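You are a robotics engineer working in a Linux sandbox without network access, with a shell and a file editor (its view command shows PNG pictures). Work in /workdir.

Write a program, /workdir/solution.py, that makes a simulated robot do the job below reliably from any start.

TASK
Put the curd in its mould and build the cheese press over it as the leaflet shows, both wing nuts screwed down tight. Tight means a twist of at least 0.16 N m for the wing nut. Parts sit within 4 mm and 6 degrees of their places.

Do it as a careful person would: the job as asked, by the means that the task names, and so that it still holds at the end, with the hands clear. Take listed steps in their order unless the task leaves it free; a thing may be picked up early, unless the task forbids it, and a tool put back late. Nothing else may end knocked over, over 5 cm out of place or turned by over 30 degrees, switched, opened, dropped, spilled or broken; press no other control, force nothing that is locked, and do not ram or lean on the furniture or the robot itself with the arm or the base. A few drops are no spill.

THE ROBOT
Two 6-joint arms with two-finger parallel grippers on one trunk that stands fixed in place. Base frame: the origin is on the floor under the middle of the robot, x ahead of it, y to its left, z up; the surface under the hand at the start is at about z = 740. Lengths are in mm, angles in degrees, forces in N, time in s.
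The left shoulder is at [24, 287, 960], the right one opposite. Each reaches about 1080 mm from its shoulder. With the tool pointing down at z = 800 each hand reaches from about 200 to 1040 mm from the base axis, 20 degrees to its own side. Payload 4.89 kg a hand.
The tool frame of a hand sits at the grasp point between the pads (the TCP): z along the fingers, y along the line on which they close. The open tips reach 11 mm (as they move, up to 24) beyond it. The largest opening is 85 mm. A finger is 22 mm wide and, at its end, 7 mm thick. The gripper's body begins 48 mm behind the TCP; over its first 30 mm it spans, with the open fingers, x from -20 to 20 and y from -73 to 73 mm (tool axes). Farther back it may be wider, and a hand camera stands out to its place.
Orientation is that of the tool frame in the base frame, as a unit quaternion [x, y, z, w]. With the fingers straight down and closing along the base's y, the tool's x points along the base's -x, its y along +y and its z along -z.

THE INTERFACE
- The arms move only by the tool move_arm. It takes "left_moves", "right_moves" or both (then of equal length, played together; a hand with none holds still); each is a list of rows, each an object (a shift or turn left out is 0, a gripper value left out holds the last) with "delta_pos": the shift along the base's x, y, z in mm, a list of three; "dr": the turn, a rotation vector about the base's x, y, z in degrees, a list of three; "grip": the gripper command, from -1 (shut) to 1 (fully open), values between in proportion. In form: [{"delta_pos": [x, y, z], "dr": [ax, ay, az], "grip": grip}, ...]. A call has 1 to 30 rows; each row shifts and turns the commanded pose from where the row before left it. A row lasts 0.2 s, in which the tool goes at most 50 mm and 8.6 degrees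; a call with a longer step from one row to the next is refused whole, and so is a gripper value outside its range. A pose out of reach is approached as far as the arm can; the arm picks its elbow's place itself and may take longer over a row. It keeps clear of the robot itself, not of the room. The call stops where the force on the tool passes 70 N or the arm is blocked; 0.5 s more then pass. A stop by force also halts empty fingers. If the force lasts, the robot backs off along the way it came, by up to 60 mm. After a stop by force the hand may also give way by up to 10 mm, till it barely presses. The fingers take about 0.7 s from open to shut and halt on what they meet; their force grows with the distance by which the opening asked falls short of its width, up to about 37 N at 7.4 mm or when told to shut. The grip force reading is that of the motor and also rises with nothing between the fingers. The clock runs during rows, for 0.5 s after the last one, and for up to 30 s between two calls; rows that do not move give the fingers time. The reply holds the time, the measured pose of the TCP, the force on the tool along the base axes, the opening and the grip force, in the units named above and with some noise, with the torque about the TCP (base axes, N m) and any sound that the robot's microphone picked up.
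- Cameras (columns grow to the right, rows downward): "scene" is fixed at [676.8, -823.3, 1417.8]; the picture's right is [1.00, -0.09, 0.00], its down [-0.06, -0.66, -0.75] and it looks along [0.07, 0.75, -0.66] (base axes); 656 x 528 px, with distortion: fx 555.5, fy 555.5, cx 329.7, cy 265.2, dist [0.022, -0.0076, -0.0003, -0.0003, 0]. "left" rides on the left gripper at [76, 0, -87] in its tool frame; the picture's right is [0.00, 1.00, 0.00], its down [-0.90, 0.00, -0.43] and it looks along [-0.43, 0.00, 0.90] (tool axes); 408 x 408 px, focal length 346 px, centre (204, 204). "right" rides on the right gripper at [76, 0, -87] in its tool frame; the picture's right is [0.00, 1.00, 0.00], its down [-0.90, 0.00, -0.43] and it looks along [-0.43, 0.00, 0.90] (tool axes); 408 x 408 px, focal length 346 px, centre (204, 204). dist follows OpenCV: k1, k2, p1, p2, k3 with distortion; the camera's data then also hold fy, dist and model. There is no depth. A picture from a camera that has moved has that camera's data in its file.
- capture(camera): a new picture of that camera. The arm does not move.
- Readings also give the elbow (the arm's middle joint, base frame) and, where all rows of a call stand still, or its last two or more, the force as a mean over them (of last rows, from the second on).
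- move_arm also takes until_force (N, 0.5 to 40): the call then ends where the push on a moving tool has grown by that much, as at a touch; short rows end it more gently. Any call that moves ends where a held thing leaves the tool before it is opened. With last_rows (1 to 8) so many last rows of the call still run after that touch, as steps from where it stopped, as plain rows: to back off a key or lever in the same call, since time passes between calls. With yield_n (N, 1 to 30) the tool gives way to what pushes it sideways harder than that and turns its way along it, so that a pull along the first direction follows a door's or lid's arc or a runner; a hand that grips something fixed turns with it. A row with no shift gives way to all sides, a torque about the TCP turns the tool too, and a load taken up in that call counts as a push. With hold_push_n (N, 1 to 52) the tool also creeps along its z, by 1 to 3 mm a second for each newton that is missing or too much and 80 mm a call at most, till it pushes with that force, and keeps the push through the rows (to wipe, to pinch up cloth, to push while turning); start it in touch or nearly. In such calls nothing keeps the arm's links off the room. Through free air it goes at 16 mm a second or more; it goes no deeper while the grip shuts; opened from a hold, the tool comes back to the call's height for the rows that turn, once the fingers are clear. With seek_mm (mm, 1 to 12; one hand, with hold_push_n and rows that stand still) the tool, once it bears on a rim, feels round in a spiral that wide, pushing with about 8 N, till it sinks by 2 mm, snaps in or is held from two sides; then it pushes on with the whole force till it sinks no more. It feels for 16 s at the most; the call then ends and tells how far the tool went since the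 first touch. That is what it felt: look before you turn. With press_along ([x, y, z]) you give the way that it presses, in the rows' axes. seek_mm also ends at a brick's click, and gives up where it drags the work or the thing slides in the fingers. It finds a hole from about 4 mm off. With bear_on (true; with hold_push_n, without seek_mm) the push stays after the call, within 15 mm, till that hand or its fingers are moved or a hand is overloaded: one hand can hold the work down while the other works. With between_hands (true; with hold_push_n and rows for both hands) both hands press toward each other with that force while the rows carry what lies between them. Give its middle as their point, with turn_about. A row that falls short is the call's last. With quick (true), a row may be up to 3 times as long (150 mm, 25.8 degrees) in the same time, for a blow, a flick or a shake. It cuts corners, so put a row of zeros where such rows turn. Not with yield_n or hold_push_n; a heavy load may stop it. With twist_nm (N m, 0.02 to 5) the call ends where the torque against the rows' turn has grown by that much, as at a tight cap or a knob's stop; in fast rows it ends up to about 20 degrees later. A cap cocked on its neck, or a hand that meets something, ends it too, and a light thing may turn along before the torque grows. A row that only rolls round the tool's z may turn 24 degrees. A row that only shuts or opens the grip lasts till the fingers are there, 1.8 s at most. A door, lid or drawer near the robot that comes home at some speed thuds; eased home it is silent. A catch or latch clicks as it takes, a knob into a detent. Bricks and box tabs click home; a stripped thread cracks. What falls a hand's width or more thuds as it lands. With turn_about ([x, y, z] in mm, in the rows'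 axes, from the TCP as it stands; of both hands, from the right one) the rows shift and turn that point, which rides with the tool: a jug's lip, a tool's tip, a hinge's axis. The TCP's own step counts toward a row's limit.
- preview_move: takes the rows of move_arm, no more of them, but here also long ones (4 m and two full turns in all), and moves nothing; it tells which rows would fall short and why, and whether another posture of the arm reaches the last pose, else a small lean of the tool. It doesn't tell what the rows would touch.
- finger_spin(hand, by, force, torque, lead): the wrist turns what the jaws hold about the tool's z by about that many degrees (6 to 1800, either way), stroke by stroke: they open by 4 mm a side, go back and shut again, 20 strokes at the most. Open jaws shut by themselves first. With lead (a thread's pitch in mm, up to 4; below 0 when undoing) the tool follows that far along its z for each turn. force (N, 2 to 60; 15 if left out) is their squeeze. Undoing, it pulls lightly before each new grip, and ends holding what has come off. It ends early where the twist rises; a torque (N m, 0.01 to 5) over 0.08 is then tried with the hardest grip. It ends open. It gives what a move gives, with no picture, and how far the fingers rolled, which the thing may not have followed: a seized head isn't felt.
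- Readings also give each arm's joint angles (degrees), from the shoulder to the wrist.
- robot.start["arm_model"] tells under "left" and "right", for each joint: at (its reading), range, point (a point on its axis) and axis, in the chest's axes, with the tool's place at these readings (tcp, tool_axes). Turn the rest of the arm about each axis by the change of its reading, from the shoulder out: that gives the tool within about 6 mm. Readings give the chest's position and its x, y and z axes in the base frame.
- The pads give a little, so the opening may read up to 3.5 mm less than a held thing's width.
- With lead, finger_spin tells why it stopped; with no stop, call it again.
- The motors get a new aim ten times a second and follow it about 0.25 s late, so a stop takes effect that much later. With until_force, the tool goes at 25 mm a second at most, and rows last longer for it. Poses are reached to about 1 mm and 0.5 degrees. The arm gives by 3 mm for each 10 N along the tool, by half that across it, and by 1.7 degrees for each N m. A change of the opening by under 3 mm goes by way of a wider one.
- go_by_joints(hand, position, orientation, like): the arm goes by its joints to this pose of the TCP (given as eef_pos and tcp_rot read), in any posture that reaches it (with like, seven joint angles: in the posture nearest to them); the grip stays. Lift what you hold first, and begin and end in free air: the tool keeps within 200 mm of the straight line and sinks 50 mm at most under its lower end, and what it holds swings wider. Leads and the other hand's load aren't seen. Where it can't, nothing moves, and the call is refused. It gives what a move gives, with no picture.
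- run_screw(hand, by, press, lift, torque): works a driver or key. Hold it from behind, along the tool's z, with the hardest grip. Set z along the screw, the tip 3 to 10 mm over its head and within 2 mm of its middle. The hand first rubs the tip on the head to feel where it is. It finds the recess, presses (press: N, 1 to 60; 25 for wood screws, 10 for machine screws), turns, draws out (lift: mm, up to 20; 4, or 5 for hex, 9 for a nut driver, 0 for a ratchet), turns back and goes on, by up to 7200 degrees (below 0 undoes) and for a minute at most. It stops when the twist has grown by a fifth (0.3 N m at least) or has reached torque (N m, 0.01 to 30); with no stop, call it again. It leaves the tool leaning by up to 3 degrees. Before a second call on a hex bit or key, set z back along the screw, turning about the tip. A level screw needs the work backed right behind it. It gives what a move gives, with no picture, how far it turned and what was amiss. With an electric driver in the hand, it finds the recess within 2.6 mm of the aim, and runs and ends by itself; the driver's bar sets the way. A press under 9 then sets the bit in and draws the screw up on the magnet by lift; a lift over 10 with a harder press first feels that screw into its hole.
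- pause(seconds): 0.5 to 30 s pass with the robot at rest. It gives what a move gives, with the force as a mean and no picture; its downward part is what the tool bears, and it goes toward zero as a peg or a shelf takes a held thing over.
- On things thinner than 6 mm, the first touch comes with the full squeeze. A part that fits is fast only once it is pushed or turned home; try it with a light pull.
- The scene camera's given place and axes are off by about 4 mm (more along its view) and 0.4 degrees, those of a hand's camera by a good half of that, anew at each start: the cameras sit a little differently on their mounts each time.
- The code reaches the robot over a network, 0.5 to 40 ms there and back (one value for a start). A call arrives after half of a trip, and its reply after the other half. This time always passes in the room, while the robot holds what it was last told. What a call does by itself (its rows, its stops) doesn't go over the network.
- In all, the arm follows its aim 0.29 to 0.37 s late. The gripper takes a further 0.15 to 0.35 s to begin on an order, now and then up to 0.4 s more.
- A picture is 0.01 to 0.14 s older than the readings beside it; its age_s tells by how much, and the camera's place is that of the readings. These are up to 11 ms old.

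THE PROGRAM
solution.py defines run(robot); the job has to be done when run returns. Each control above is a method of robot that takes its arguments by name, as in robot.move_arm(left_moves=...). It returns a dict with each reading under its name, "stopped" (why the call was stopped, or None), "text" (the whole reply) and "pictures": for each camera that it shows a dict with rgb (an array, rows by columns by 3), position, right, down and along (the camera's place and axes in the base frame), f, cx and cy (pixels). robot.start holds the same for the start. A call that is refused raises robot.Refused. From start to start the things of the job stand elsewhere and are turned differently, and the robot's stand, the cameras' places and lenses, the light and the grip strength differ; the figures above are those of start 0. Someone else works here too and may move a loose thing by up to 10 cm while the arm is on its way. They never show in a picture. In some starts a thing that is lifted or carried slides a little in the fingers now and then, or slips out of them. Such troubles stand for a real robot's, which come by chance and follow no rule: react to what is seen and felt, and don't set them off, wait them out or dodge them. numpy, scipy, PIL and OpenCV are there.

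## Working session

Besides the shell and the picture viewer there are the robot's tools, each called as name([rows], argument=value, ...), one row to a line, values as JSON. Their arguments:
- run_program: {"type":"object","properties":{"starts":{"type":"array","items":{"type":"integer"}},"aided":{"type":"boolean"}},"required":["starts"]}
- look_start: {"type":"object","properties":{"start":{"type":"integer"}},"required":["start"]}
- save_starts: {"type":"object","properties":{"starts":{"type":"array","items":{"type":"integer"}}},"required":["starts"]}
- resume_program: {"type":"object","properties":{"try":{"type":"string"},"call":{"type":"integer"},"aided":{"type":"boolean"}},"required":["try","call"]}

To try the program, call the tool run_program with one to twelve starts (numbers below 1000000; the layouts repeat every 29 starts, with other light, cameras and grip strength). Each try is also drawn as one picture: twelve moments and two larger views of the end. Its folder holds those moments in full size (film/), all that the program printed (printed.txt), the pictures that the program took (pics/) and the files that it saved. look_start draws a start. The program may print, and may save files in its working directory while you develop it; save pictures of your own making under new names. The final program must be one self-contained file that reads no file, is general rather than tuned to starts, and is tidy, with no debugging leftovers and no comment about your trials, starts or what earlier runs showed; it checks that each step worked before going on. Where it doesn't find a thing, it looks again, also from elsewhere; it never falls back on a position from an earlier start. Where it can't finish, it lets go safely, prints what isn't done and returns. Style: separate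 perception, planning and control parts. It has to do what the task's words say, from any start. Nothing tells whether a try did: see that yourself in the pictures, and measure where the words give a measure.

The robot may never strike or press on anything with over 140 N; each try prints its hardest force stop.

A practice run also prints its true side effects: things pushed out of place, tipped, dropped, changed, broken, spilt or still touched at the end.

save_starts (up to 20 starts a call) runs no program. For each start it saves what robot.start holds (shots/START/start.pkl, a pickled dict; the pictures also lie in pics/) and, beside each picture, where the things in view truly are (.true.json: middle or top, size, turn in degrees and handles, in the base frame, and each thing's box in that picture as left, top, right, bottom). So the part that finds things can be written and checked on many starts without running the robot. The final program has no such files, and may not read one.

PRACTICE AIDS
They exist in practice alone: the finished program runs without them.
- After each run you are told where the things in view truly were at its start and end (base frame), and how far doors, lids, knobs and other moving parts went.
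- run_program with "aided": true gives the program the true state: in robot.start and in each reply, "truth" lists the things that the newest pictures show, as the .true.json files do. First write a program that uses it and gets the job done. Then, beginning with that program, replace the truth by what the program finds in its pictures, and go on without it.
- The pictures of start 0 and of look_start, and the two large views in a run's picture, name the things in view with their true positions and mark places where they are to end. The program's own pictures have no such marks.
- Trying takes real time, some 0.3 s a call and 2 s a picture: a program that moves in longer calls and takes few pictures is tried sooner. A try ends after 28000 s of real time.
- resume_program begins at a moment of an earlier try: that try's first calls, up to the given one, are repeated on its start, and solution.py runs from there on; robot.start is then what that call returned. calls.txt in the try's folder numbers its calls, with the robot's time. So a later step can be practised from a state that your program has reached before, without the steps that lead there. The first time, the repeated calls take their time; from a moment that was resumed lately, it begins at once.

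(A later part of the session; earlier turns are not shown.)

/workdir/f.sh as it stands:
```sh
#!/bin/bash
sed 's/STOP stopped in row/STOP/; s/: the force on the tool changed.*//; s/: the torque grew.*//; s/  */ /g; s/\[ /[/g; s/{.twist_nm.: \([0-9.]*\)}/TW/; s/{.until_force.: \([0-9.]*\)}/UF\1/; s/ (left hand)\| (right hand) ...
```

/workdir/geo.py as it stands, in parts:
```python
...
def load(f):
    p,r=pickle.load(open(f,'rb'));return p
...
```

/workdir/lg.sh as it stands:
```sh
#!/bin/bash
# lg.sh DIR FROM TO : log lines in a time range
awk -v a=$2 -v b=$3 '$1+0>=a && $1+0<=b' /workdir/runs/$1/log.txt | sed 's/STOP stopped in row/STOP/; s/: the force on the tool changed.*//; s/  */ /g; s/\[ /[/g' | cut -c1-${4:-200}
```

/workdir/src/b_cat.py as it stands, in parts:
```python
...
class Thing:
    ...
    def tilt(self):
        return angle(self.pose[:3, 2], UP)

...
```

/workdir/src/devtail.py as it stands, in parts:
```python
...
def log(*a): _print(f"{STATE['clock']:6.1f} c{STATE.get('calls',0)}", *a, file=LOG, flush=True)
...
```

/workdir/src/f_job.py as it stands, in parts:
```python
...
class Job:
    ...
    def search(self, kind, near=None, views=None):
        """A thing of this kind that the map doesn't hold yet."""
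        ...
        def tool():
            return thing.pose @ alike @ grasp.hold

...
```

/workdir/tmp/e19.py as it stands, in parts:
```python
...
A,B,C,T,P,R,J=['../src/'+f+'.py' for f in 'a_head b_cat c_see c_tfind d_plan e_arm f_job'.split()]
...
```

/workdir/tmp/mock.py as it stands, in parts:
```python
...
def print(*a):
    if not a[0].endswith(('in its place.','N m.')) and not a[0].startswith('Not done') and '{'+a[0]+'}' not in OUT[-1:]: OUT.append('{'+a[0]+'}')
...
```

```bash
cd /workdir && cat src/c_see.py src/c_tfind.py
```

```text
# ------------------------------------------------------------------------------------------------
# Perception
# ------------------------------------------------------------------------------------------------

# Each colour is a stretch in the plane of log(red / green) and log(blue / green), both taken
# relative to the table top, which cancels the light and the camera's colour cast.
COLOURS = {
    "table": ((0.0, 0.02), (-0.02, -0.12)),
    "grey": ((0.18, 0.2), (0.24, -0.05)),
    "cream": ((0.26, -0.16), (0.29, -0.36)),
    "pale wood": ((0.43, -0.2), (0.54, -0.35)),
    "dark wood": ((0.44, 0.0), (0.68, -0.36)),
    "brass": ((0.38, -0.46), (0.62, -1.15)),
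    "red": ((0.95, 0.1), (2.2, 0.05)),
    "blue": ((-0.1, 0.5), (-0.5, 0.7)),
}


# How far a pose may stray in a fit: along its own axes and about them.
RESTING = np.array([20, 20, 0.01, 0.01, 0.01, 10])
UPRIGHT = np.array([5, 5, 3, 0.01, 0.01, 10])
SLIDING = np.array([0.01, 0.01, 6, 0.01, 0.01, 0.01])
SHIFTING = np.array([0.6, 0.03, 0.6, 0.3, 8, 0.3])
LOOSE = np.array([5.0, 5, 5, 10, 10, 10])
MOUNTED = np.array([2.0, 2, 2, 0.3, 0.3, 0.3])


def lookup(image, uv):
    """The image's values at pixel positions of any shape."""
    flat = uv.reshape(-1, 2).astype(np.float32)
    rows = np.resize(flat, (-(-len(flat) // 1024), 1024, 2))
    values = cv2.remap(image, rows, None, cv2.INTER_LINEAR, borderMode=cv2.BORDER_REPLICATE)
    return values.reshape(-1, *image.shape[2:])[:len(flat)].reshape(*uv.shape[:-1], *image.shape[2:])


def blank(mask, uv):
    """Zeroes the mask within the hull of the pixels and a margin around it."""
    outline = cv2.convexHull(uv.round().astype(np.int32))
    cv2.fillConvexPoly(mask, outline, 0)
    cv2.polylines(mask, [outline], True, 0, 13)


class Camera:
    """What is learnt about a hand camera: its true mount on the tool and the colour of the table."""

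    def __init__(self):
        self.mount = MOUNT
        self.table_colour = None

    def learn_colour(self, views):
        pixels = np.concatenate([view.rgb[view.clear > 0] for view in views])
        green = pixels[(pixels[:, 1] > 1.12 * pixels[:, 0]) & (pixels[:, 1] > 0.8 * pixels[:, 2])]
        self.table_colour = np.median(green[green[:, 1] >= np.percentile(green[:, 1], 25)], axis=0)


class View:
    """One picture of a hand camera, with the tool's pose and opening when it was taken."""

    def __init__(self, picture, camera, tool, opening):
        self.rgb, self.camera, self.tool = picture["rgb"].astype(np.float32), camera, tool
        self.focal, self.centre = picture["f"], np.array([picture["cx"], picture["cy"]]) - 0.5
        self.clear = np.zeros(self.rgb.shape[:2], np.float32)
        self.clear[2:-2, 2:-2] = 1
        for piece in finger_pieces(opening):
            blank(self.clear, self.project(place(tool, piece)))
        red, green, blue = np.moveaxis(cv2.GaussianBlur(self.rgb, (0, 0), 0.7), -1, 0)
        self.texture = np.dstack([(red + green + blue) / 3, 1.5 * (red - green), 1.5 * (blue - green)])
        self._shares = None

    @property
    def eye(self):
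        return self.tool @ self.camera.mount

    def project(self, points):
        local = place(inverse(self.eye), points)
        return local[..., :2] / np.maximum(local[..., 2:], 5) * self.focal + self.centre

    def shows(self, point, radius):
        """Whether some of a ball lies within the picture."""
        local = place(inverse(self.eye), point)
        return np.abs(local[:2]).max() < local[2] * self.centre[0] / self.focal + 1.2 * radius

    def share(self, colour):
        """For each pixel, how surely it has this colour (0 to 1)."""
        if self._shares is None:
            smooth = cv2.GaussianBlur(self.rgb, (0, 0), 0.8)
            logs = np.log((smooth + 4) / (self.camera.table_colour + 4))
            chroma = logs[..., [0, 2]] - logs[..., 1:2]
            spread = 0.06 + 1.5 / (smooth.mean(axis=2) + 4)
            misses = []
            for a, b in np.array(list(COLOURS.values()), np.float32):
                along = np.clip((chroma - a) @ (b - a) / ((b - a) @ (b - a)), 0, 1)
                misses.append(np.sum((chroma - a - along[..., None] * (b - a)) ** 2, axis=2))
            odds = np.exp((np.min(misses, axis=0) - misses) / (2 * spread ** 2))
            self._shares = dict(zip(COLOURS, (odds / odds.sum(axis=0)).astype(np.float32)))
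        return self._shares[colour]

    def across(self, points, tangents, outward):
        """Pixels of edge points, the edges' outward normals there, and pixels per mm along them."""
        uv = self.project(points)
        along = self.project(points + tangents) - uv
        normals = unit(along)[:, ::-1] * [1, -1]
        side = np.sum(normals * (self.project(points + outward) - uv), axis=1, keepdims=True)
        return uv, np.where(side < 0, -normals, normals), np.linalg.norm(along, axis=1)

    def edges_near(self, uv, normals, span):
        """The offset and the strength of the likeliest edge across each point, within span."""
        steps = np.arange(-round(2 * span) - 2, round(2 * span) + 3) / 2
        lines = uv[:, None] + steps[:, None] * normals[:, None]
        aside = normals[:, None, ::-1] * [1, -1]
        profile = sum(lookup(self.texture, lines + k * aside) for k in (-1, 0, 1)) / 3
        change = np.linalg.norm(profile[:, 2:] - profile[:, :-2], axis=2)
        change /= profile[..., 0].mean(axis=1, keepdims=True) + 25
        before, here, after = change[:, :-2], change[:, 1:-1], change[:, 2:]
        peaks = np.where((here >= before) & (here > after), here, 0)
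        best = np.argmax(np.sqrt(peaks) * np.exp(-0.7 * (steps[2:-2] / span) ** 2), axis=1)
        a, b, c = (values[np.arange(len(uv)), best] for values in (before, here, after))
        fraction = np.clip((a - c) / np.minimum(2 * (a - 2 * b + c), -1e-6), -0.5, 0.5)
        return steps[2:-2][best] + 0.5 * fraction, peaks[np.arange(len(uv)), best]


def visible_edges(thing, view, others=()):
    """Indices of the thing's edge samples that the view shows, and which are on the outline."""
    solid, eye = thing.kind.solid, view.eye[:3, 3]
    outline, crease = solid.edges_seen(place(inverse(thing.pose), eye))
    shown = np.flatnonzero(outline | crease)
    if thing.kind is PADS:
        return shown[np.abs(solid.tangents[shown, 0]) < 0.5], None
    shown = shown[lookup(view.clear, view.project(place(thing.pose, solid.points[shown]))) > 0.9]
    ray = unit(thing.middle - eye)
    for other in [thing] + [other for other in others if other is not thing]:
        miss = np.linalg.norm(np.cross(other.middle - eye, ray))
        if len(shown) and miss < 1.3 * (solid.radius + other.kind.solid.radius):
            points = place(inverse(other.pose) @ thing.pose, solid.points[shown])
            shown = shown[~other.kind.solid.hides(points, place(inverse(other.pose), eye))]
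    return shown, outline[shown]


def zoom(thing, view):
    """By how much to widen tolerances in pixels for a thing that is seen from close by."""
    distance = np.linalg.norm(thing.middle - view.eye[:3, 3])
    return 1.0 if thing.kind is PADS else max(1.0, 0.6 * view.focal / distance)


def measure_edges(thing, view, shown, span):
    """World points, pixels, normals, weights, offsets and strengths of the edges in a view."""
    solid, attitude = thing.kind.solid, thing.pose[:3, :3]
    points = place(thing.pose, solid.points[shown])
    uv, normals, scale = view.across(points, solid.tangents[shown] @ attitude.T,
                                     solid.outward[shown] @ attitude.T)
    weights = np.minimum(solid.lengths[shown] * scale / 4, 1.5)
    return (points, uv, normals, weights) + view.edges_near(uv, normals, span)


def painted(solid):
    """Which edge samples have the kind's colour: all but those of the base's steel rods."""
    return solid.points[:, 2] < 80


def nudged(T, twist):
    """The pose T after a small shift and turn (radians), both in its own frame."""
    return T @ pose(Rotation.from_rotvec(twist[3:]).as_matrix(), twist[:3])


def fit(things, views, slack, others=(), spans=(7, 5, 4, 3, 2, 2), cameras=(), frame=None):
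    """Moves the things till their edges lie on the pictures' edges, and grades the result.

    slack is how far each may stray along (mm) and about (degrees) its own axes, or those of the
    given frame. The mounts of the cameras that are named are corrected along with the poses.
    """
    axes = {thing: pose(position=thing.kind.solid.middle) if frame is None
            else inverse(thing.pose) @ frame for thing in things}
    prior = np.ravel([[*slack[:5], 0.01 if thing.kind.round and frame is None else slack[5]]
                      for thing in things] + [MOUNTED] * len(cameras))
    prior = prior * np.resize([1, 1, 1] + [np.pi / 180] * 3, len(prior))
    strayed = np.zeros(len(prior))
    sights = [(thing, view) for thing, view in product(things, views)
              if view.shows(thing.middle, thing.kind.solid.radius)]
    sights += [(Thing(PADS, view.tool), view) for view in views if view.camera in cameras]
    for span in spans:
        lhs, rhs = np.diag(prior ** -2.0), -strayed * prior ** -2.0
        for thing, view in sights:
            shown, _ = visible_edges(thing, view, others)
            if len(shown) < 6:
                continue
            wide = span * zoom(thing, view)
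            points, uv, normals, weights, offsets, strengths = measure_edges(thing, view, shown, wide)
            local = place(inverse(view.eye), points)
            pull = np.column_stack([normals * view.focal, np.sum(normals * (view.centre - uv), axis=1)])
            pull /= local[:, 2:]
            rows = np.zeros((len(shown), len(prior)))
            if thing in things:
                own = pull @ view.eye[:3, :3].T @ (thing.pose @ axes[thing])[:3, :3]
                levers = place(inverse(axes[thing]), thing.kind.solid.points[shown])
                i = 6 * things.index(thing)
                rows[:, i:i + 6] = np.hstack([own, np.cross(levers, own)])
            if view.camera in cameras:
                j = 6 * (len(things) + cameras.index(view.camera))
                rows[:, j:j + 6] = -np.hstack([pull, np.cross(local, pull)])
            weights = weights * np.minimum(strengths / 0.12, 1) / (1 + (2.5 * offsets / wide) ** 2)
            weights *= (span / wide) ** 2
            lhs += rows.T @ (rows * weights[:, None])
            rhs += rows.T @ (offsets * weights)
        step = np.linalg.solve(lhs, rhs)
        strayed += step
        for thing, twist in zip(things, step.reshape(-1, 6)):
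            thing.pose = nudged(thing.pose @ axes[thing], twist) @ inverse(axes[thing])
        for camera, twist in zip(cameras, step.reshape(-1, 6)[len(things):]):
            camera.mount = nudged(camera.mount, twist)
    for thing in things:
        thing.quality = grade(thing, views, others)


def grade(thing, views, others=()):
    """How well the pictures bear out the thing at its pose (0 to 1), by edges and by colour."""
    edges, colours = np.array([0.0, 3.0]), np.array([0.0, 1.0])
    for view in views:
        shown, outline = visible_edges(thing, view, others)
        if len(shown) >= 6:
            wide = 2 * zoom(thing, view)
            _, uv, normals, weights, offsets, strengths = measure_edges(thing, view, shown, wide)
            found = np.minimum(strengths / 0.1, 1) * np.exp(-(offsets / (0.75 * wide)) ** 2)
            inside = lookup(view.share(thing.kind.colour), uv - 1.25 * wide * normals)
            outline = outline & painted(thing.kind.solid)[shown]
            edges += found @ weights, weights.sum()
            colours += inside @ (weights * outline), weights @ outline
    return edges[0] / edges[1] * min(1.0, colours[0] / colours[1] / 0.6)


def find_pads(view):
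    """Shifts the camera's mount till the open pads are drawn on their picture."""
    pads = Thing(PADS, view.tool)
    shown, _ = visible_edges(pads, view)
    points, _, normals, *_ = measure_edges(pads, view, shown, 2)
    shifts = block(*[np.arange(-8, 8.1, 0.8)] * 3)
    uv = view.project(points - shifts[:, None])
    grey = np.log(view.texture[..., 0] + 20)
    contrast = np.abs(lookup(grey, uv + 1.5 * normals) - lookup(grey, uv - 1.5 * normals))
    ends = np.abs(PADS.solid.tangents[shown, 1]) > 0.5
    best = shifts[np.argmax(np.minimum(contrast, 0.4) @ (1 + 2 * ends))]
    view.camera.mount = inverse(view.tool) @ shifted(view.eye, best)




CHANCE = np.random.default_rng(0)
CELL = 3.0
AREA = np.dstack(np.meshgrid(np.arange(380, 1250, CELL), np.arange(-720, 780, CELL), [TABLE],
                             indexing="ij"))


def colour_at(points, views, colour):
    """The mean share of the colour at the points' pixels, and how many views show each point."""
    total, count = 0.0, 0.0
    for view in views:
        uv = view.project(points)
        shown = lookup(view.clear, uv)
        total, count = total + shown * lookup(view.share(colour), uv), count + shown
    return total / np.maximum(count, 0.5), count


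def footprint(corners, shape, origin):
    """The cells of a grid that lie under a convex piece."""
    cells = np.zeros(shape, np.uint8)
    outline = cv2.convexHull((16 * (corners[:, 1::-1] - origin[1::-1]) / CELL).round().astype(np.int32))
    return cv2.fillConvexPoly(cells, outline, 1, shift=4) > 0


def spot(kind, views, allowed, raised=0.0):
    """The upright poses where the views show most of the kind's colour and shape, best first."""
    body = kind.solid.pieces[0]
    picture, _ = colour_at(AREA + UP * (raised + body[:, 2].max()), views, kind.colour)
    size = int(np.linalg.norm(body[:, :2], axis=1).max() / CELL) + 7
    yaws = np.arange(0, 180, 180 if kind.round or kind is NUT else 4)
    scores = []
    for yaw in yaws:
        inside = footprint(body @ spin(UP, yaw).T, (2 * size + 1,) * 2, -size * CELL * FLAT)
        distance = CELL * ndimage.distance_transform_edt(~inside)
        around = (distance > 6) & (distance < 18)
        stamp = inside / inside.sum() - around / around.sum()
        scores.append(cv2.filter2D(picture.astype(np.float32), -1, stamp))
    best, yaw = np.max(scores, axis=0) * allowed, yaws[np.argmax(scores, axis=0)]
    peaks = np.argwhere((best == ndimage.maximum_filter(best, 9)) & (best > 0.08))
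    return [Thing(kind, pose(spin(UP, yaw[cell]), AREA[cell] + UP * raised), best[cell])
            for cell in sorted(map(tuple, peaks), key=lambda cell: -best[cell])]


def support(kind, attitudes, middles, view, width):
    """For many poses at once: how many of the edges the view bears out, less those it doesn't."""
    solid = kind.solid
    eyes = np.einsum("nji,nj->ni", attitudes, view.eye[:3, 3] - middles) + solid.middle
    outline, crease = solid.edges_seen(eyes)
    used = painted(solid) & (np.arange(len(solid.points)) % 2 == 0)
    n, s = np.nonzero((outline | crease) & used)
    own = np.stack([solid.points - solid.middle, solid.tangents, solid.outward], axis=2)
    points, tangents, outward = np.moveaxis(attitudes[n] @ own[s], 2, 0)
    uv, normals, scale = view.across(points + middles[n], tangents, outward)
    inner, outer = uv - width * normals, uv + width * normals
    inside, outside = lookup(view.texture, inner), lookup(view.texture, outer)
    contrast = np.linalg.norm(inside - outside, axis=1) / (np.maximum(inside, outside)[:, 0] + 25)
    contrast = np.minimum(contrast / 0.35, 1)
    within, without = (lookup(view.share(kind.colour), side) for side in (inner, outer))
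    merit = np.where(outline[n, s], (0.3 + within) * contrast + within * (1 - without) - 0.9,
                     0.5 * np.maximum(within, without) * contrast - 0.17)
    return np.bincount(n, merit * solid.lengths[s] * scale * lookup(view.clear, uv), len(middles))


def sift(kind, views, attitudes, middles, freedom, breadth):
    """Improves a crowd of guessed poses in rounds; gives the best few that differ, as Things."""
    size = kind.solid.radius
    views = [view for view in views if view.shows(middles.mean(axis=0), size + 20)]
    for step, width in ((1.0, 4), (0.6, 3), (0.4, 2.5), (0.25, 2), (0.0, 2)):
        lowest = (attitudes[:, 2] @ (kind.solid.corners - kind.solid.middle).T).min(axis=1)
        middles[:, 2] = np.maximum(middles[:, 2], TABLE - 1 - lowest)
        merit = np.zeros(len(middles))
        for view, first in product(views, range(0, len(middles), 2000)):
            batch = slice(first, first + 2000)
            merit[batch] += support(kind, attitudes[batch], middles[batch], view, width)
        leaders, order = [], np.argsort(-merit)
        while len(order) and len(leaders) < breadth:
            leaders.append(order[0])
            alike = np.abs(np.einsum("nij,ij->nj", attitudes[order], attitudes[order[0]]))
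            order = order[(alike[:, 2 * kind.round:].min(axis=1) < 0.98)
                          | (np.linalg.norm(middles[order] - middles[order[0]], axis=1) > size / 2)]
        chosen = np.repeat(leaders, 40)
        noise = CHANCE.normal(size=(len(chosen), 6)) * step * freedom
        noise[::40] = 0
        attitudes = Rotation.from_rotvec(noise[:, 3:] * 4.5 / size).as_matrix() @ attitudes[chosen]
        middles = middles[chosen] + noise[:, :3] * (1.5 + size / 25)
    return [Thing(kind, pose(attitude, middle - attitude @ kind.solid.middle))
            for attitude, middle in zip(attitudes[::40], middles[::40])]


def locate(guess, views, others=()):
    """The upright pose near a rough guess that best explains the views."""
    reach = np.linspace(-1, 1, 15) * min(guess.kind.solid.radius, 20)
    middles = guess.middle + block(reach, reach, (0,))
    attitudes = np.repeat([guess.pose[:3, :3]], len(middles), axis=0)
    thing = sift(guess.kind, views, attitudes, middles, np.array([1, 1, 0, 0, 0, 1]), 2)[0]
    fit([thing], views, RESTING, others, spans=(4, 3, 2, 2))
    return thing


def relocate(base, riders, views, others):
    """The base after a push or a turn, partly hidden by the things that ride on it."""
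    reach = np.arange(-100, 101, 10)
    crowd = block(reach, reach, range(-60, 61, 6))
    attitudes = np.array([spin(UP, yaw) for yaw in crowd[:, 2]]) @ base.pose[:3, :3]
    options = sift(BASE, views, attitudes, base.middle + crowd * FLAT, np.array([1, 1, 0, 0, 0, 1]), 6)
    for option in options:
        moved = [Thing(rider.kind, option.pose @ inverse(base.pose) @ rider.pose) for rider in riders]
        fit([option], views, RESTING, moved + [other for other in others if other not in riders])
    return max(options, key=lambda option: option.quality)


def orient(kind, views, near, others=()):
    """The pose, however it lies, that best explains the views of a thing somewhere near a point."""
    reach = np.linspace(-1, 1, 25) * (25 + kind.solid.radius / 2)
    points = block(near[0] + reach, near[1] + reach, near[2] + reach / 1.5)
    points = points[points[:, 2] > TABLE + 2]
    share, count = colour_at(points, views, kind.colour)
    odds = (share * count) ** 8 + 1e-9
    middles = points[CHANCE.choice(len(points), 6000, p=odds / odds.sum())]
    attitudes = Rotation.random(len(middles), random_state=CHANCE).as_matrix()
    upright = Rotation.from_rotvec(np.outer(CHANCE.uniform(0, np.pi, 1000), UP)).as_matrix()
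    things = sift(kind, views, attitudes, middles, np.ones(6), 40)[:16]
    things += sift(kind, views, upright, middles[:1000], np.array([1, 1, 1, 0.5, 0.5, 1]), 8)[:4]
    for thing in things:
        fit([thing], views, LOOSE, others, spans=(4, 3, 3, 2, 2))
        height = thing.corners[:, 2].min() - TABLE
        afloat = height > 4 and all(thing.gap(other, 4) >= 4 for other in others)
        thing.quality -= 0.04 * max(0, -2.5 - height) + 0.15 * afloat
    return max(things, key=lambda thing: thing.quality)


def recognise(guess, views, others=()):
    """The pose of a thing that stands or lies near the guess; exactly upright if it is about so."""
    kind = guess.kind
    if kind is BASE:
        return locate(guess, views, others)
    thing = orient(kind, views, guess.middle, others)
    if kind.reversible and thing.tilt > 90:
        thing.pose = thing.flipped
    standing = [locate(guess, views, others)]
    if thing.tilt < 15:
        upright = Thing(kind, levelled(thing.pose, thing.middle))
        fit([upright], views, UPRIGHT, others, spans=(3, 2, 2))
        off = min(TABLE + LEVELS - upright.pose[2, 3], key=abs)
        if abs(off) < 3:
            upright.pose = shifted(upright.pose, off * UP)
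            fit([upright], views, RESTING, others, spans=(2, 2))
        standing.append(upright)
    best = max(standing, key=lambda option: option.quality)
    return best if best.quality > thing.quality - 0.04 else thing


def levelled(T, about, leaving=0.0):
    """The pose T turned the shortest way till its z axis is upright, or as far off as is left."""
    axis = np.cross(T[:3, 2], UP) + 1e-6 * T[:3, 0]
    return turned(T, spin(axis, max(0.0, angle(T[:3, 2], UP) - leaving)), about)


def footprint_holds(thing, point):
    """Whether a point is within a few mm of the thing as seen from above."""
    return thing.distance([[*point[:2], thing.pose[2, 3] + 3], [*point[:2], thing.middle[2]]], 8) < 8


class Bench:
    """What stands where: the table top, the things on it, and room left by whatever else is there.

    The maps are over the cells of AREA; inland and room are distances from the table's edge and
    from the fixtures, such as the leaflet, of which only the ground plan is known.
    """

    def __init__(self, views):
        green = [colour_at(AREA, [view], "table")[0] for view in views]
        self.bare = np.max(green, axis=0) > 0.5
        patches, _ = ndimage.label(ndimage.binary_opening(self.bare, iterations=3))
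        largest = patches == np.argmax(np.bincount(patches.ravel())[1:]) + 1
        top = footprint(AREA[largest], largest.shape, AREA[0, 0])
        self.inland = CELL * ndimage.distance_transform_edt(top)
        self.room = np.full(top.shape, 1000.0)
        self.wall = AREA[top][:, 1].max() + 80  # a wall runs along the table's left end
        self.things = []
        self.failed_grasps = []

    def all_of(self, kind):
        return [thing for thing in self.things if thing.kind is kind]

    def is_taken(self, guess):
        """Whether a known thing already accounts for the place of this one."""
        def inside(a, b):
            if a.kind.solid.mouth and a.kind.colour != b.kind.colour:
                return False
            body = a.kind.solid.planes[0]
            return (body[:, :3] @ place(inverse(a.pose), b.middle) + body[:, 3]).max() < 1

        return any(inside(thing, guess) or inside(guess, thing)
                   or (thing.kind is guess.kind and np.linalg.norm(thing.middle - guess.middle) < 15)
                   for thing in self.things if thing.kind is not PEG)

    def guesses(self, kind, views, raised=0.0):
        """Places on the table, within the arms' reach, that look like this kind of thing."""
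        allowed = (self.inland > 6) & (self.room > 0) & (AREA[..., 0] < 1100)
        return spot(kind, views, allowed, raised)

    def fresh_guesses(self, kind, views):
        """Those guesses that no known thing of the same colour accounts for."""
        alike = [thing for thing in self.things if thing.kind.colour == kind.colour and kind is not BASE]
        return [guess for guess in self.guesses(kind, views)
                if not any(footprint_holds(thing, guess.middle) for thing in alike)]

    def enter_standing(self, wanted, views):
        """Adds the best finds among things that stand upright, up to the wanted numbers."""
        finds = []
        for kind, count in wanted.items():
            if len(self.all_of(kind)) < count:
                guesses = self.guesses(kind, views, PEG_SHOULDER * (kind is WASHER))
                finds += [locate(guess, views) for guess in guesses[:3 + 2 * count]]
        for thing in sorted(finds, key=lambda thing: -thing.quality):
            needed = len(self.all_of(thing.kind)) < wanted[thing.kind]
            if needed and thing.quality > (0.62 if thing.kind is WASHER else 0.46) and not self.is_taken(thing):
                self.things.append(thing)

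    def enter_fixtures(self, views):
        """Adds the board's pegs, and marks as fixtures all large things that have no name."""
        for board in self.all_of(BOARD):
            self.things += [Thing(PEG, pose(position=at)) for at in place(board.pose, PEG_PLACES)]
        shown = np.zeros(self.bare.shape, bool)
        for view in views:
            unexplained = view.clear.copy()
            for thing in self.things:
                for piece in thing.kind.solid.pieces:
                    blank(unexplained, view.project(place(thing.pose, piece)))
            shown |= lookup(unexplained, view.project(AREA)) > 0.5
        odd = shown & ~self.bare & (self.inland > 0)
        cores = CELL * ndimage.distance_transform_edt(odd) > 21
        if cores.any():
            self.room = CELL * ndimage.distance_transform_edt(~cores) - 24

    def at(self, chart, points):
        """The values of one of the maps under these points."""
        cells = np.round((points[..., :2] - AREA[0, 0, :2]) / CELL).astype(int)
        return chart[tuple(np.moveaxis(np.clip(cells, 0, np.array(chart.shape) - 1), -1, 0))]

    def room_at(self, points):
        """How far points are from the wall and from the fixtures, which lean back and are not tall."""
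        heights = points[:, 2] - TABLE
        room = self.at(self.room, points - 0.45 * heights[:, None] * X)
        return np.minimum(np.maximum(room, heights - 290), self.wall - points[:, 1])


def refit(thing, views, others):
    """A thing that should be about where it was, as the views show it."""
    again = Thing(thing.kind, thing.pose)
    others = [other for other in others if other is not thing]
    fit([again], views, RESTING if thing.tilt < 0.5 else LOOSE / 10, others, spans=(6, 4, 3, 2, 2))
    return again


def shows_top(thing, view):
    """Whether the view has the colour of a round thing all over the middle of its top."""
    radius, _, height = thing.kind.solid.half
    top = place(thing.pose, lathe((0.2 * radius, 2 * height), (0.45 * radius, 2 * height)))
    return colour_at(top, [view], thing.kind.colour)[0].mean() > 0.33


def refit_held(thing, view, others):
    """The held thing as the view shows it: slid down between the pads, or clearly askew there."""
    others = [other for other in others if other is not thing]
    pads = view.tool @ pose(position=(0, 0, 16))
    options = []
    for slide in range(0, 16, 3):
        option = Thing(thing.kind, shifted(thing.pose, slide * view.tool[:3, 2]))
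        fit([option], [view], SLIDING, others, spans=(4, 3, 2), frame=pads)
        option.quality -= 0.006 * slide
        options.append(option)
    slid = max(options, key=lambda option: option.quality)
    askew = Thing(thing.kind, slid.pose)
    fit([askew], [view], SHIFTING, others, frame=pads)
    if askew.quality > slid.quality + 0.1 and np.linalg.norm(askew.corners - slid.corners, axis=1).max() > 4:
        return askew
    return Thing(thing.kind, slid.pose, max(slid.quality, askew.quality))
```

```bash
cd /workdir && export OMP_NUM_THREADS=1 OPENBLAS_NUM_THREADS=1 && cat > tmp/q4.py <<'E'
import pickle,glob,sys,re,os,collections
import numpy as np
np.set_printoptions(precision=2,suppress=True,linewidth=200)
D=collections.defaultdict(list);B=[]
for d in sorted(sum([glob.glob(f'/workdir/runs/{r}_start*') for r in sys.argv[1:]],[])):
    if not os.path.exists(d+'/log.txt'): continue
    ctx=None;known=[]
    for l in open(d+'/log.txt'):
        m=re.search(r'(map|recognise [\d.]+s) ([a-z ]+) q([\d.]+) \[([^\]]*)\].*err\[([^\]]*)\]',l)
        if m:
            known.append((m.group(2),np.array(m.group(4).split(),float),np.array(m.group(5).split(),float)))
            if m.group(2)=='base' and m.group(1)=='map': B.append(known[-1][2])
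        m=re.search(r'> (\w+) *([a-z ]*)',l)
        if m: ctx=m.group(1);es=[]
        m=re.search(r'look v(\d+)',l)
        if m and ctx=='pinch': tool=pickle.load(open(f'{d}/v{int(m.group(1)):03d}.pkl','rb'))['tool']
        m=re.search(r'refit [\d.]+s ([a-z ]+) q([\d.]+) \[([^\]]*)\].*tilt([\d.]+) yaw.*err\[([^\]]*)\]',l)
        if m and ctx=='pinch':
            p=np.array(m.group(3).split(),float);e=np.array(m.group(5).split(),float);es.append(e)
            if len(es)==2 and float(m.group(4))<.5:
                c=[k for k in known if k[0]==m.group(1) and np.linalg.norm((k[1]-k[2])-(p-e))<0.2]
                x=tool[:3,0]*[1,1,0];x/=np.linalg.norm(x);y=np.cross([0,0,-1],x)
                if c and np.abs(es).max()<4: D[m.group(1)].append([[v@x,v@y] for v in (c[-1][2],es[0],es[1])])
rms=lambda a:np.sqrt(np.maximum((a**2).mean(0)-1/12,0))
for k,a in D.items():
    a=np.array(a);print(k.ljust(10),len(a),'map',rms(a[:,0]),'p1',rms(a[:,1]),'p2',rms(a[:,2]),'map+p1',rms((a[:,0]+a[:,1])/2),'max',np.abs(a[:,:,0]).max(0))
print('base map',np.mean(B,0),rms(np.array(B)))
E
python3 tmp/q4.py 017 018 019
```

```text
pan        38 map [0.   0.34] p1 [0.28 0.44] p2 [0.26 0.3 ] map+p1 [0.05 0.23] max [0.69 1.1  0.82]
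mould      30 map [0.33 0.33] p1 [0.   0.19] p2 [0.05 0.19] map+p1 [0.11 0.22] max [0.85 0.6  0.55]
curd       34 map [0.3  0.27] p1 [0.46 0.17] p2 [0.58 0.15] map+p1 [0.33 0.22] max [1.63 0.96 1.26]
follower   38 map [0.18 0.29] p1 [0.34 0.21] p2 [0.35 0.17] map+p1 [0.2  0.18] max [0.84 0.76 0.95]
pusher     27 map [0.34 0.23] p1 [0.51 0.  ] p2 [0.8 0. ] map+p1 [0.36 0.09] max [1.07 1.04 2.  ]
bar        71 map [0.33 0.09] p1 [0.4  0.13] p2 [0.63 0.13] map+p1 [0.26 0.  ] max [1.19 1.4  1.69]
spring     67 map [25.11 17.61] p1 [0.55 0.  ] p2 [0.7 0. ] map+p1 [12.58  8.81] max [205.55   4.44   4.86]
washer     65 map [12.24 32.1 ] p1 [0.37 0.15] p2 [0.56 0.1 ] map+p1 [ 6.11 16.03] max [98.35  1.16  1.94]
wing nut   80 map [23.27 26.6 ] p1 [0.26 0.  ] p2 [0.45 0.  ] map+p1 [11.63 13.3 ] max [208.11   1.41   2.08]
base       6 map [0.38 0.19] p1 [0.49 0.31] p2 [0.09 0.22] map+p1 [0.43 0.24] max [0.83 0.79 0.5 ]
base map [-0.1  -0.05  0.  ] [0.22 0.15 0.  ]
```

```bash
cd /workdir && export OMP_NUM_THREADS=1 OPENBLAS_NUM_THREADS=1 && ./lg.sh 019_start15 985 1075 | ./f.sh 170
```

```text
 987.4 c574 r n11 d[0.1 -0. -42.3] a0.3 UF5 -> [858.4 -532.5 768.7] F[0.3 -0.4 0.2] M[-0.03, -0.03, 0.01] w35.1 g0.1 
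 988.5 c576 look v089 [858.5 -532.5 768.8] F[0.5 0.2 -0.4] M[-0.03, -0.01, 0.0]
 988.5 c576 refit wing nut q0.82 [859.1 -532.3 751. ] z740.0 tilt0.0 yaw86.9 | err[0.1 -0.3 -0. ] foot740.0 tilt0 yaw-93.0
 989.4 c577 r n1 d[0.4 0.1 -2.2] a0.2 -> [858.6 -532.7 766.9] F[-0.4 -0.1 -0.3] M[0.01, -0.01, 0.02] w35.1 g0.0 
 990.3 c578 r n1 d[0.3 0.3 -0.9] a0.2 -> [858.6 -532.5 765.9] F[0.2 1. 0. ] M[0.02, -0.01, 0.02] w35.1 g0.1 
 991.8 c579 r n1 d[0. 0. 0.] -> [858.6 -532.5 765.8] F[0.6 0.1 0. ] M[0.0, 0.01, -0.03] w16.0 g41.6 
 993.3 c580 r n4 d[0. 0. 15.] UF12.0 -> [858.7 -532.4 780.6] F[-0.6 1. -0.3] M[-0.01, 0.04, 0.01] w16.0 g42.4 
 993.3 c580 > put_on wing nut
1000.2 c581 r n30 d[-45. 285.1 95. ] a142.1 -> [812.4 -245.7 874.6] F[-0.2 -0.1 0.1] M[0.0, -0.01, 0.03] w16.0 g41.4 
1005.9 c582 r n25 d[-38.3 242.9 133.3] a121.0 -> [774.7 -1.1 1011.1] F[0.4 0.5 0.5] M[0.03, -0.03, -0.03] w16.0 g41.8 
1007.0 c584 look v090 [774.7 -1.2 1011.1] F[-0.8 -0.1 0.5] M[0.02, -0.02, 0.01]
1007.0 c584 refit_held wing nut q0.86 [774.9 -1.2 996.8] z985.8 tilt0.2 yaw170.2 | err[-0.1 -0.2 -0.2] foot985.0 tilt1 yaw170.0
1007.0 c584 refit base q0.74 [750.6 -75.8 850. ] z740.0 tilt0.0 yaw70.3 | err[0.6 0.2 -0. ] foot740.0 tilt0 yaw-110.0
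1009.4 c585 r n6 d[1.7 -2.1 -23.8] a0.3 UF3.0 -> [776.2 -3.3 985.2] F[0.1 2.8 -0.6] M[0.05, -0.01, 0.01] w16.0 g42.0 STOP 6
1012.4 c587 r n4 d[0. 0. 14.] UF12.0 -> [776.8 -2.9 998.4] F[-0.5 0.4 0.1] M[-0.02, 0.0, 0.02] w16.0 g42.0 
1012.4 c587 > put_on wing nut
1014.2 c588 r n5 d[-0.4 -0.4 9.9] a0.3 -> [775.3 -4. 1008.4] F[-0.9 -0.4 0. ] M[-0.01, 0.01, 0.0] w16.0 g41.6 
1015.2 c590 look v091 [775.3 -4. 1008.4] F[0.9 0.4 -0.7] M[-0.02, 0.03, 0.03]
1015.2 c590 refit_held wing nut q0.87 [775.5 -4. 993.8] z982.8 tilt0.2 yaw170.2 | err[0.5 -0. -0.2] foot982.0 tilt1 yaw171.0
1015.2 c590 refit base q0.78 [750.5 -75.9 850. ] z740.0 tilt0.0 yaw70.4 | err[0.5 0.1 -0. ] foot740.0 tilt0 yaw-110.0
1017.2 c591 r n6 d[0.9 0.7 -20.8] a0.3 UF3.0 -> [775.6 -3.5 986. ] F[-0.8 -0.5 0.3] M[-0.04, 0.03, -0.01] w16.0 g41.4 
1018.1 c592 r n1 d[0.4 0.1 1.2] a0.3 -> [777. -3. 987.8] F[0.2 0.4 -0.1] M[0.0, 0.02, -0.05] w16.0 g42.2 
1019.0 c593 r n1 d[-0.6 -0.2 -0.1] a0.3 -> [775.8 -3.4 987.6] F[-1. -0.1 -0.7] M[-0.01, 0.03, 0.01] w16.0 g42.2 
1019.9 c594 r n1 d[0.3 0.1 0. ] a0.4 -> [775.7 -3.5 988.7] F[0.4 0.2 -1.2] M[0.02, -0.01, -0.01] w16.0 g42.0 
1020.8 c595 r n1 d[0.3 0.1 -0.7] a0.2 -> [777.2 -3.1 987.5] F[0.2 0.4 0.1] M[0.02, -0.01, -0.04] w16.0 g42.1 
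1021.7 c596 r n1 d[-0.7 -0.1 0.1] a0.3 -> [775.7 -3.5 988.6] F[0.4 -0.1 0.2] M[-0.05, 0.04, 0.0] w16.0 g42.2 
1022.6 c597 r n1 d[0.3 0.1 -0.7] a0.2 -> [776.6 -4. 988.5] F[-0.6 -0.1 -0.3] M[0.01, 0.03, 0.03] w16.0 g42.4 
1023.5 c598 r n1 d[-0.3 0.5 -0.6] a0.2 -> [776. -3.7 987.9] F[0.7 0.5 -0.6] M[-0.01, -0.02, -0.02] w16.0 g42.0 
1023.5 c598 > start_nut wing nut
1024.8 c599 r n3 d[0. 0. -8.3] UF3.0 -> [776.1 -2.5 983.2] F[0.1 0.6 -0.4] M[0.03, -0.01, 0.0] w16.0 g41.8 STOP 3
1028.2 c601 r n6 d[0. 0. 0.] a90.0 {'hold_push_n': 4} -> [776.3 -2.3 982.8] F[2.5 2.2 3.2] M[0.02, 0.06, 0.03] w16.0 g41.7 
1030.1 c602 r n6 d[0. 0. 0.] a90.0 {'hold_push_n': 4} -> [776.7 -2.8 982.6] F[4.3 1.4 3.4] M[-0.1, -0.12, 0.02] w16.0 g41.9 
1032.0 c603 r n6 d[0. 0. 0.] a90.0 {'hold_push_n': 4} -> [776.4 -2.9 982.3] F[4.3 1.4 4.5] M[0.14, -0.05, 0.03] w16.0 g41.8 
1033.1 c604 r n2 d[0. 0. 4.] UF3.0 -> [776.4 -2.9 982.3] F[-0.1 -0.2 -3.3] M[0.01, -0.03, 0.06] w16.0 g41.6 
1034.8 c605 r n5 d[0. 0. 17.3] UF12.0 -> [776.8 -3.4 997.6] F[-0.9 -1.4 -11.6] M[0.02, -0.06, -0.04] w16.0 g41.5 
1034.8 c605 > put_on wing nut
1041.8 c606 r n30 d[-0.3 0.1 10. ] a126.0 -> [775.8 -3.3 1013.5] F[1. 2.3 -2.9] M[0.16, 0.12, -0.02] w16.5 g41.8 
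1048.6 c607 r n30 d[-0.3 0.1 1. ] a135.0 -> [775.1 -2.6 1014.7] F[0.2 2.3 -5.4] M[0.31, -0.09, -0.04] w16.5 g41.8 
1050.1 c608 r n4 d[-0. 0. 0.] a9.0 -> [774.7 -3.8 1016.3] F[0.4 0.3 -0.7] M[0.01, 0.01, 0.01] w16.0 g41.5 
1051.1 c610 look v092 [774.8 -3.8 1016.2] F[-0.3 0.8 -0.7] M[0.01, -0.04, 0.02]
1051.1 c610 refit_held wing nut q0.33 [775.1 -3.8 1000.8] z989.8 tilt0.1 yaw170.6 | err[1.1 0.2 3.8] foot985.0 tilt6 yaw-179.0
1051.1 c610 ## The wing nut has shifted in the fingers.
1054.4 c612 r n7 d[0. 0. 25.] UF12.0 -> [775.3 -3.2 1037.3] F[-0.2 0.6 -0.6] M[-0.01, 0.03, -0.01] w16.0 g42.0 
1054.4 c612 > set_down 
1060.5 c613 r n22 d[-134.1 54.3 -241.7] a140.0 -> [638.5 50.7 798. ] F[0.1 -0.6 0.1] M[-0.01, 0.0, 0.0] w16.0 g41.6 
1061.5 c615 look v093 [638.6 50.5 797.6] F[-0.3 0.6 1.1] M[0.0, 0.01, 0.01]
1061.5 c615 refit_held wing nut q0.33 [638.4 50.5 780.1] z769.1 tilt0.3 yaw30.9 | err[-0.6 -0.5 2.1] foot766.0 tilt5 yaw41.0
1062.8 c616 r n2 d[1.8 0.4 -4.9] a0.3 -> [642. 50.2 792.3] F[-0.2 0.4 -0.9] M[-0.02, 0.0, -0.01] w16.0 g41.8 
1064.8 c617 r n8 d[0. 0. -30.] UF3.0 -> [642.1 51.4 769.9] F[-0.4 -1. 0.2] M[-0.02, -0.05, 0.02] w15.3 g41.8 STOP 8
1067.7 c619 r n1 d[0. 0. 0.] -> [641.5 50.5 770.5] F[0.1 -0.2 -0.2] M[0.03, 0.01, -0.01] w35.4 g0.2 
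1069.2 c620 r n4 d[0.2 0.2 45. ] -> [642.4 50. 814.8] F[0.6 -0.4 0.5] M[0.0, 0.02, -0.01] w35.4 g0.0 
1069.2 c620 > inspect wing nut
```

```bash
cd /workdir && cat tmp/rel.py | head -20; for s in 15 5; do python3 tmp/rel.py 019_start$s | cut -c1-150 | tail -14; done
```

```text
import pickle,glob,sys,numpy as np
S={'whey pan':'pan','cheese mould':'mou','wrapped curd':'cur','follower disc':'fol','blue pusher':'pus','press bar':'bar'}
for r in sys.argv[1:]:
    last=None;print(r)
    for f in sorted(glob.glob(f'/workdir/runs/{r}/v*.pkl')):
        T=pickle.load(open(f,'rb'))['truth'];b=[u for u in T if u['name']=='press base']
        if not b: continue
        b=b[0];a=np.radians(b['yaw']);R=np.array([[np.cos(a),np.sin(a)],[-np.sin(a),np.cos(a)]]);o={}
        for u in T:
            d=R@(np.array(u['centre'][:2])-b['centre'][:2])
            if u['name'] in S and np.hypot(*d)<9: o[S[u['name']]+(str(int(u['centre'][2]>920)) if u['name']=='press bar' else '')]=(*d.round(1),u['tilt'])
        o['base']=(*b['centre'][:2],b['yaw'])
        last=last or {}
        ch={k:v for k,v in o.items() if k not in last or np.abs(np.subtract(v,last[k])).max()>1.45}
        if ch: print('  ',f[-8:-4],' '.join(f"{k}({v[0]:.0f},{v[1]:.0f},{v[2]:.0f})" for k,v in ch.items()))
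        last.update(ch)
   v029 pan(-4,2,0)
   v030 pan(-1,-0,0)
   v033 mou(-2,2,0)
   v034 mou(-2,-2,0)
   v043 cur(2,-2,0)
   v044 cur(-1,-3,0)
   v047 fol(-4,0,0)
   v048 fol(-1,-1,0)
   v051 pus(-1,-3,0)
   v055 bar1(0,0,1)
   v056 bar0(-1,1,0)
   v076 fol(0,-3,0)
   v091 pan(1,0,0) mou(3,-1,0) cur(2,-3,0) fol(3,-2,0) pus(3,-3,0) bar0(1,0,0)
   v092 mou(-0,-2,0) cur(0,-3,0) fol(0,-3,0) pus(0,-3,0) base(764,-35,-109)
   v001 base(691,-71,-12)
   v029 pan(-2,-2,0)
   v030 pan(0,0,0)
   v033 mou(2,-1,0)
   v034 mou(-1,1,0)
   v037 cur(-1,1,0)
   v049 fol(-4,3,1)
   v050 fol(-0,2,0)
   v053 pus(1,1,1)
   v054 pus(-1,3,0)
   v057 bar1(1,1,1)
   v058 bar0(1,1,0)
   v103 cur(-3,1,0) bar1(-1,1,0) bar0(-1,-0,0) base(688,-75,-15)
   v112 pus(-2,2,0)
```

```bash
cd /workdir && for d in runs/019_start* runs/018_start*; do grep -A7 "> start_nut" $d/log.txt | grep -B1 -E "d\[0. 0. 4.\]" | grep -v '^--' | sed -E 's/.*-> \[ *[-0-9.]+ +[-0-9.]+ +([0-9.]+) *\] F\[([^]]*)\].* g[0-9.]+ *(STOP)?.*/\1 F[\2] \3/' | tr -s ' ' | paste - - | sed "s|^|${d#runs/} |"; done | cut -c1-110
```

```text
019_start14 982. F[-0.1 -0.9 3.3] 	982. F[ 1. -2.1 -0.6] STOP
019_start14 985. F[-1.1 0. 3.7] 	983.4 F[0.1 0.5 0.4] STOP
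019_start15 981.9 F[ 0.3 -1.4 2.4] 	981.9 F[-0.2 -0.4 -0.5] STOP
019_start15 982.3 F[4.3 1.4 4.5] 	982.3 F[-0.1 -0.2 -3.3] 
019_start15 982.2 F[-2.5 0.5 3.5] 	982.2 F[-1.3 -0.5 -0.6] STOP
019_start17 983.7 F[-1.8 1.3 3.4] 	983.7 F[-0.8 1.2 -1. ] STOP
019_start17 982.6 F[2.7 2.9 3.7] 	982.6 F[0.6 0.6 0.1] STOP
019_start2 982.9 F[ 1.9 -2.5 3.7] 	982.9 F[ 3.4 -1.5 0.5] STOP
019_start2 982.6 F[-1.2 -0.2 2.7] 	982.6 F[ 0.4 -0.2 -1.3] STOP
019_start20 982.2 F[-5.7 1.3 5.2] 	982.2 F[-2.6 1.9 -0.2] STOP
019_start20 982.6 F[ 3.3 -0.3 3.4] 	982.6 F[ 0.5 -0.1 1.1] STOP
019_start22 982.7 F[-1.7 3.5 3.2] 	982.6 F[-3.4 -0.6 0.6] STOP
019_start22 982.6 F[ 4.6 -1.3 3.6] 	982.6 F[4.1 1.6 0.6] STOP
019_start25 982.5 F[ 0. -0.3 3.7] 	982.5 F[-0.8 -0.1 -0.9] STOP
019_start25 982.5 F[-3. 2.1 3.7] 	982.5 F[ 0.2 -0.8 -0.5] STOP
019_start3 982.5 F[-5. -1.5 2.3] 	982.5 F[-3.8 -2.4 1. ] STOP
019_start3 982.2 F[5.1 4. 3.8] 	982.2 F[ 3.5 0.9 -0.1] STOP
019_start5 983.1 F[-0.4 0.2 4.8] 	983.1 F[ 0.7 0.8 -0.9] STOP
019_start5 982.6 F[-1.9 3.2 3.2] 	982.6 F[-3.2 0.3 0.2] STOP
019_start8 982.6 F[-2. 1. 2.9] 	982.6 F[-1.1 -0.1 -0.2] STOP
019_start8 982. F[ 1.8 -0.1 5.2] 	982. F[ 2.8 -2.4 -0.2] STOP
019_start9 981.5 F[ 2.1 -0.9 3.8] 	981.5 F[ 3.2 -1.1 -0.1] STOP
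019_start9 984.1 F[-0.4 -0.6 3.9] 	982.5 F[-3.3 -0.4 -3.2] STOP
018_start0 982.1 F[-1.4 -4. 3.6] 	982.2 F[-0.8 0.4 0.8] STOP
018_start0 981.9 F[-1.5 0.9 4.5] 	981.9 F[-0.4 0.1 0.1] STOP
018_start1 982.5 F[ 0.1 -0.4 5.3] 	982.6 F[ 0.4 0.3 -1.5] STOP
018_start1 982.4 F[-0.6 1.4 4.9] 	982.4 F[-0.3 -1. -1. ] STOP
018_start10 983.7 F[-2.3 -2.6 3.4] 	983.7 F[-2.4 -0.6 -0.5] STOP
018_start10 982.9 F[3.2 6.4 2. ] 	983.2 F[-0.1 6.1 -1.5] STOP
018_start11 983. F[ 1.2 -3.3 3. ] 	983. F[ 1.8 -3.4 -0.2] STOP
018_start11 982.7 F[0.1 2.5 4.6] 	982.7 F[-0.8 0.4 0. ] STOP
018_start13 982.3 F[-1.4 -4.5 3.9] 	982.3 F[ 0. -2.2 -0.8] STOP
018_start13 982.1 F[0.1 2.8 3.6] 	982.2 F[-3.3 2. 0.6] STOP
018_start16 985. F[4. 0.4 4.6] 	985. F[-0.5 1.2 0. ] STOP
018_start16 982.1 F[-4.4 0.6 3.4] 	982.2 F[-3.6 0.6 0.5] STOP
018_start18 982.5 F[-1.8 1.4 2.7] 	982.5 F[-0.1 0.9 -1. ] STOP
018_start18 982.4 F[-0.7 3.6 4.1] 	982.4 F[ 1.3 3.5 -0.2] STOP
018_start19 981.8 F[-1.1 3.8 4. ] 	981.9 F[0. 0.8 0.1] STOP
018_start19 981.4 F[ 0.5 -0.5 3.9] 	981.4 F[-0.5 -0.5 0. ] STOP
018_start21 981. F[ 4.7 -1.9 3.8] 	981. F[ 1.6 -0.4 -0.3] STOP
018_start21 982.4 F[-0.5 0.4 3.5] 	982.4 F[ 0.1 -0.1 0.1] STOP
018_start23 981.6 F[-0.1 0. 3.7] 	981.6 F[ 1.4 -0.3 -0.9] STOP
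018_start23 981.9 F[-3.6 -2.2 1.6] 	981.8 F[-0.4 3.1 -0.3] STOP
018_start6 982.4 F[0.5 0.2 3.6] 	982.4 F[0.8 0. 0.5] STOP
018_start6 982.3 F[3.1 1.6 3.5] 	982.3 F[ 1. 0.6 -0.3] STOP
018_start7 986.2 F[-6.1 -4.7 3.4] 	986.2 F[-3.5 -2.2 0.6] STOP
018_start7 984.5 F[-0.1 0.1 2.7] 	986.8 F[-0.2 -0.1 -0.8] 
018_start7 982.1 F[ 3.4 -0.1 3.7] 	982.1 F[ 4.5 0.9 -0.4] STOP
```

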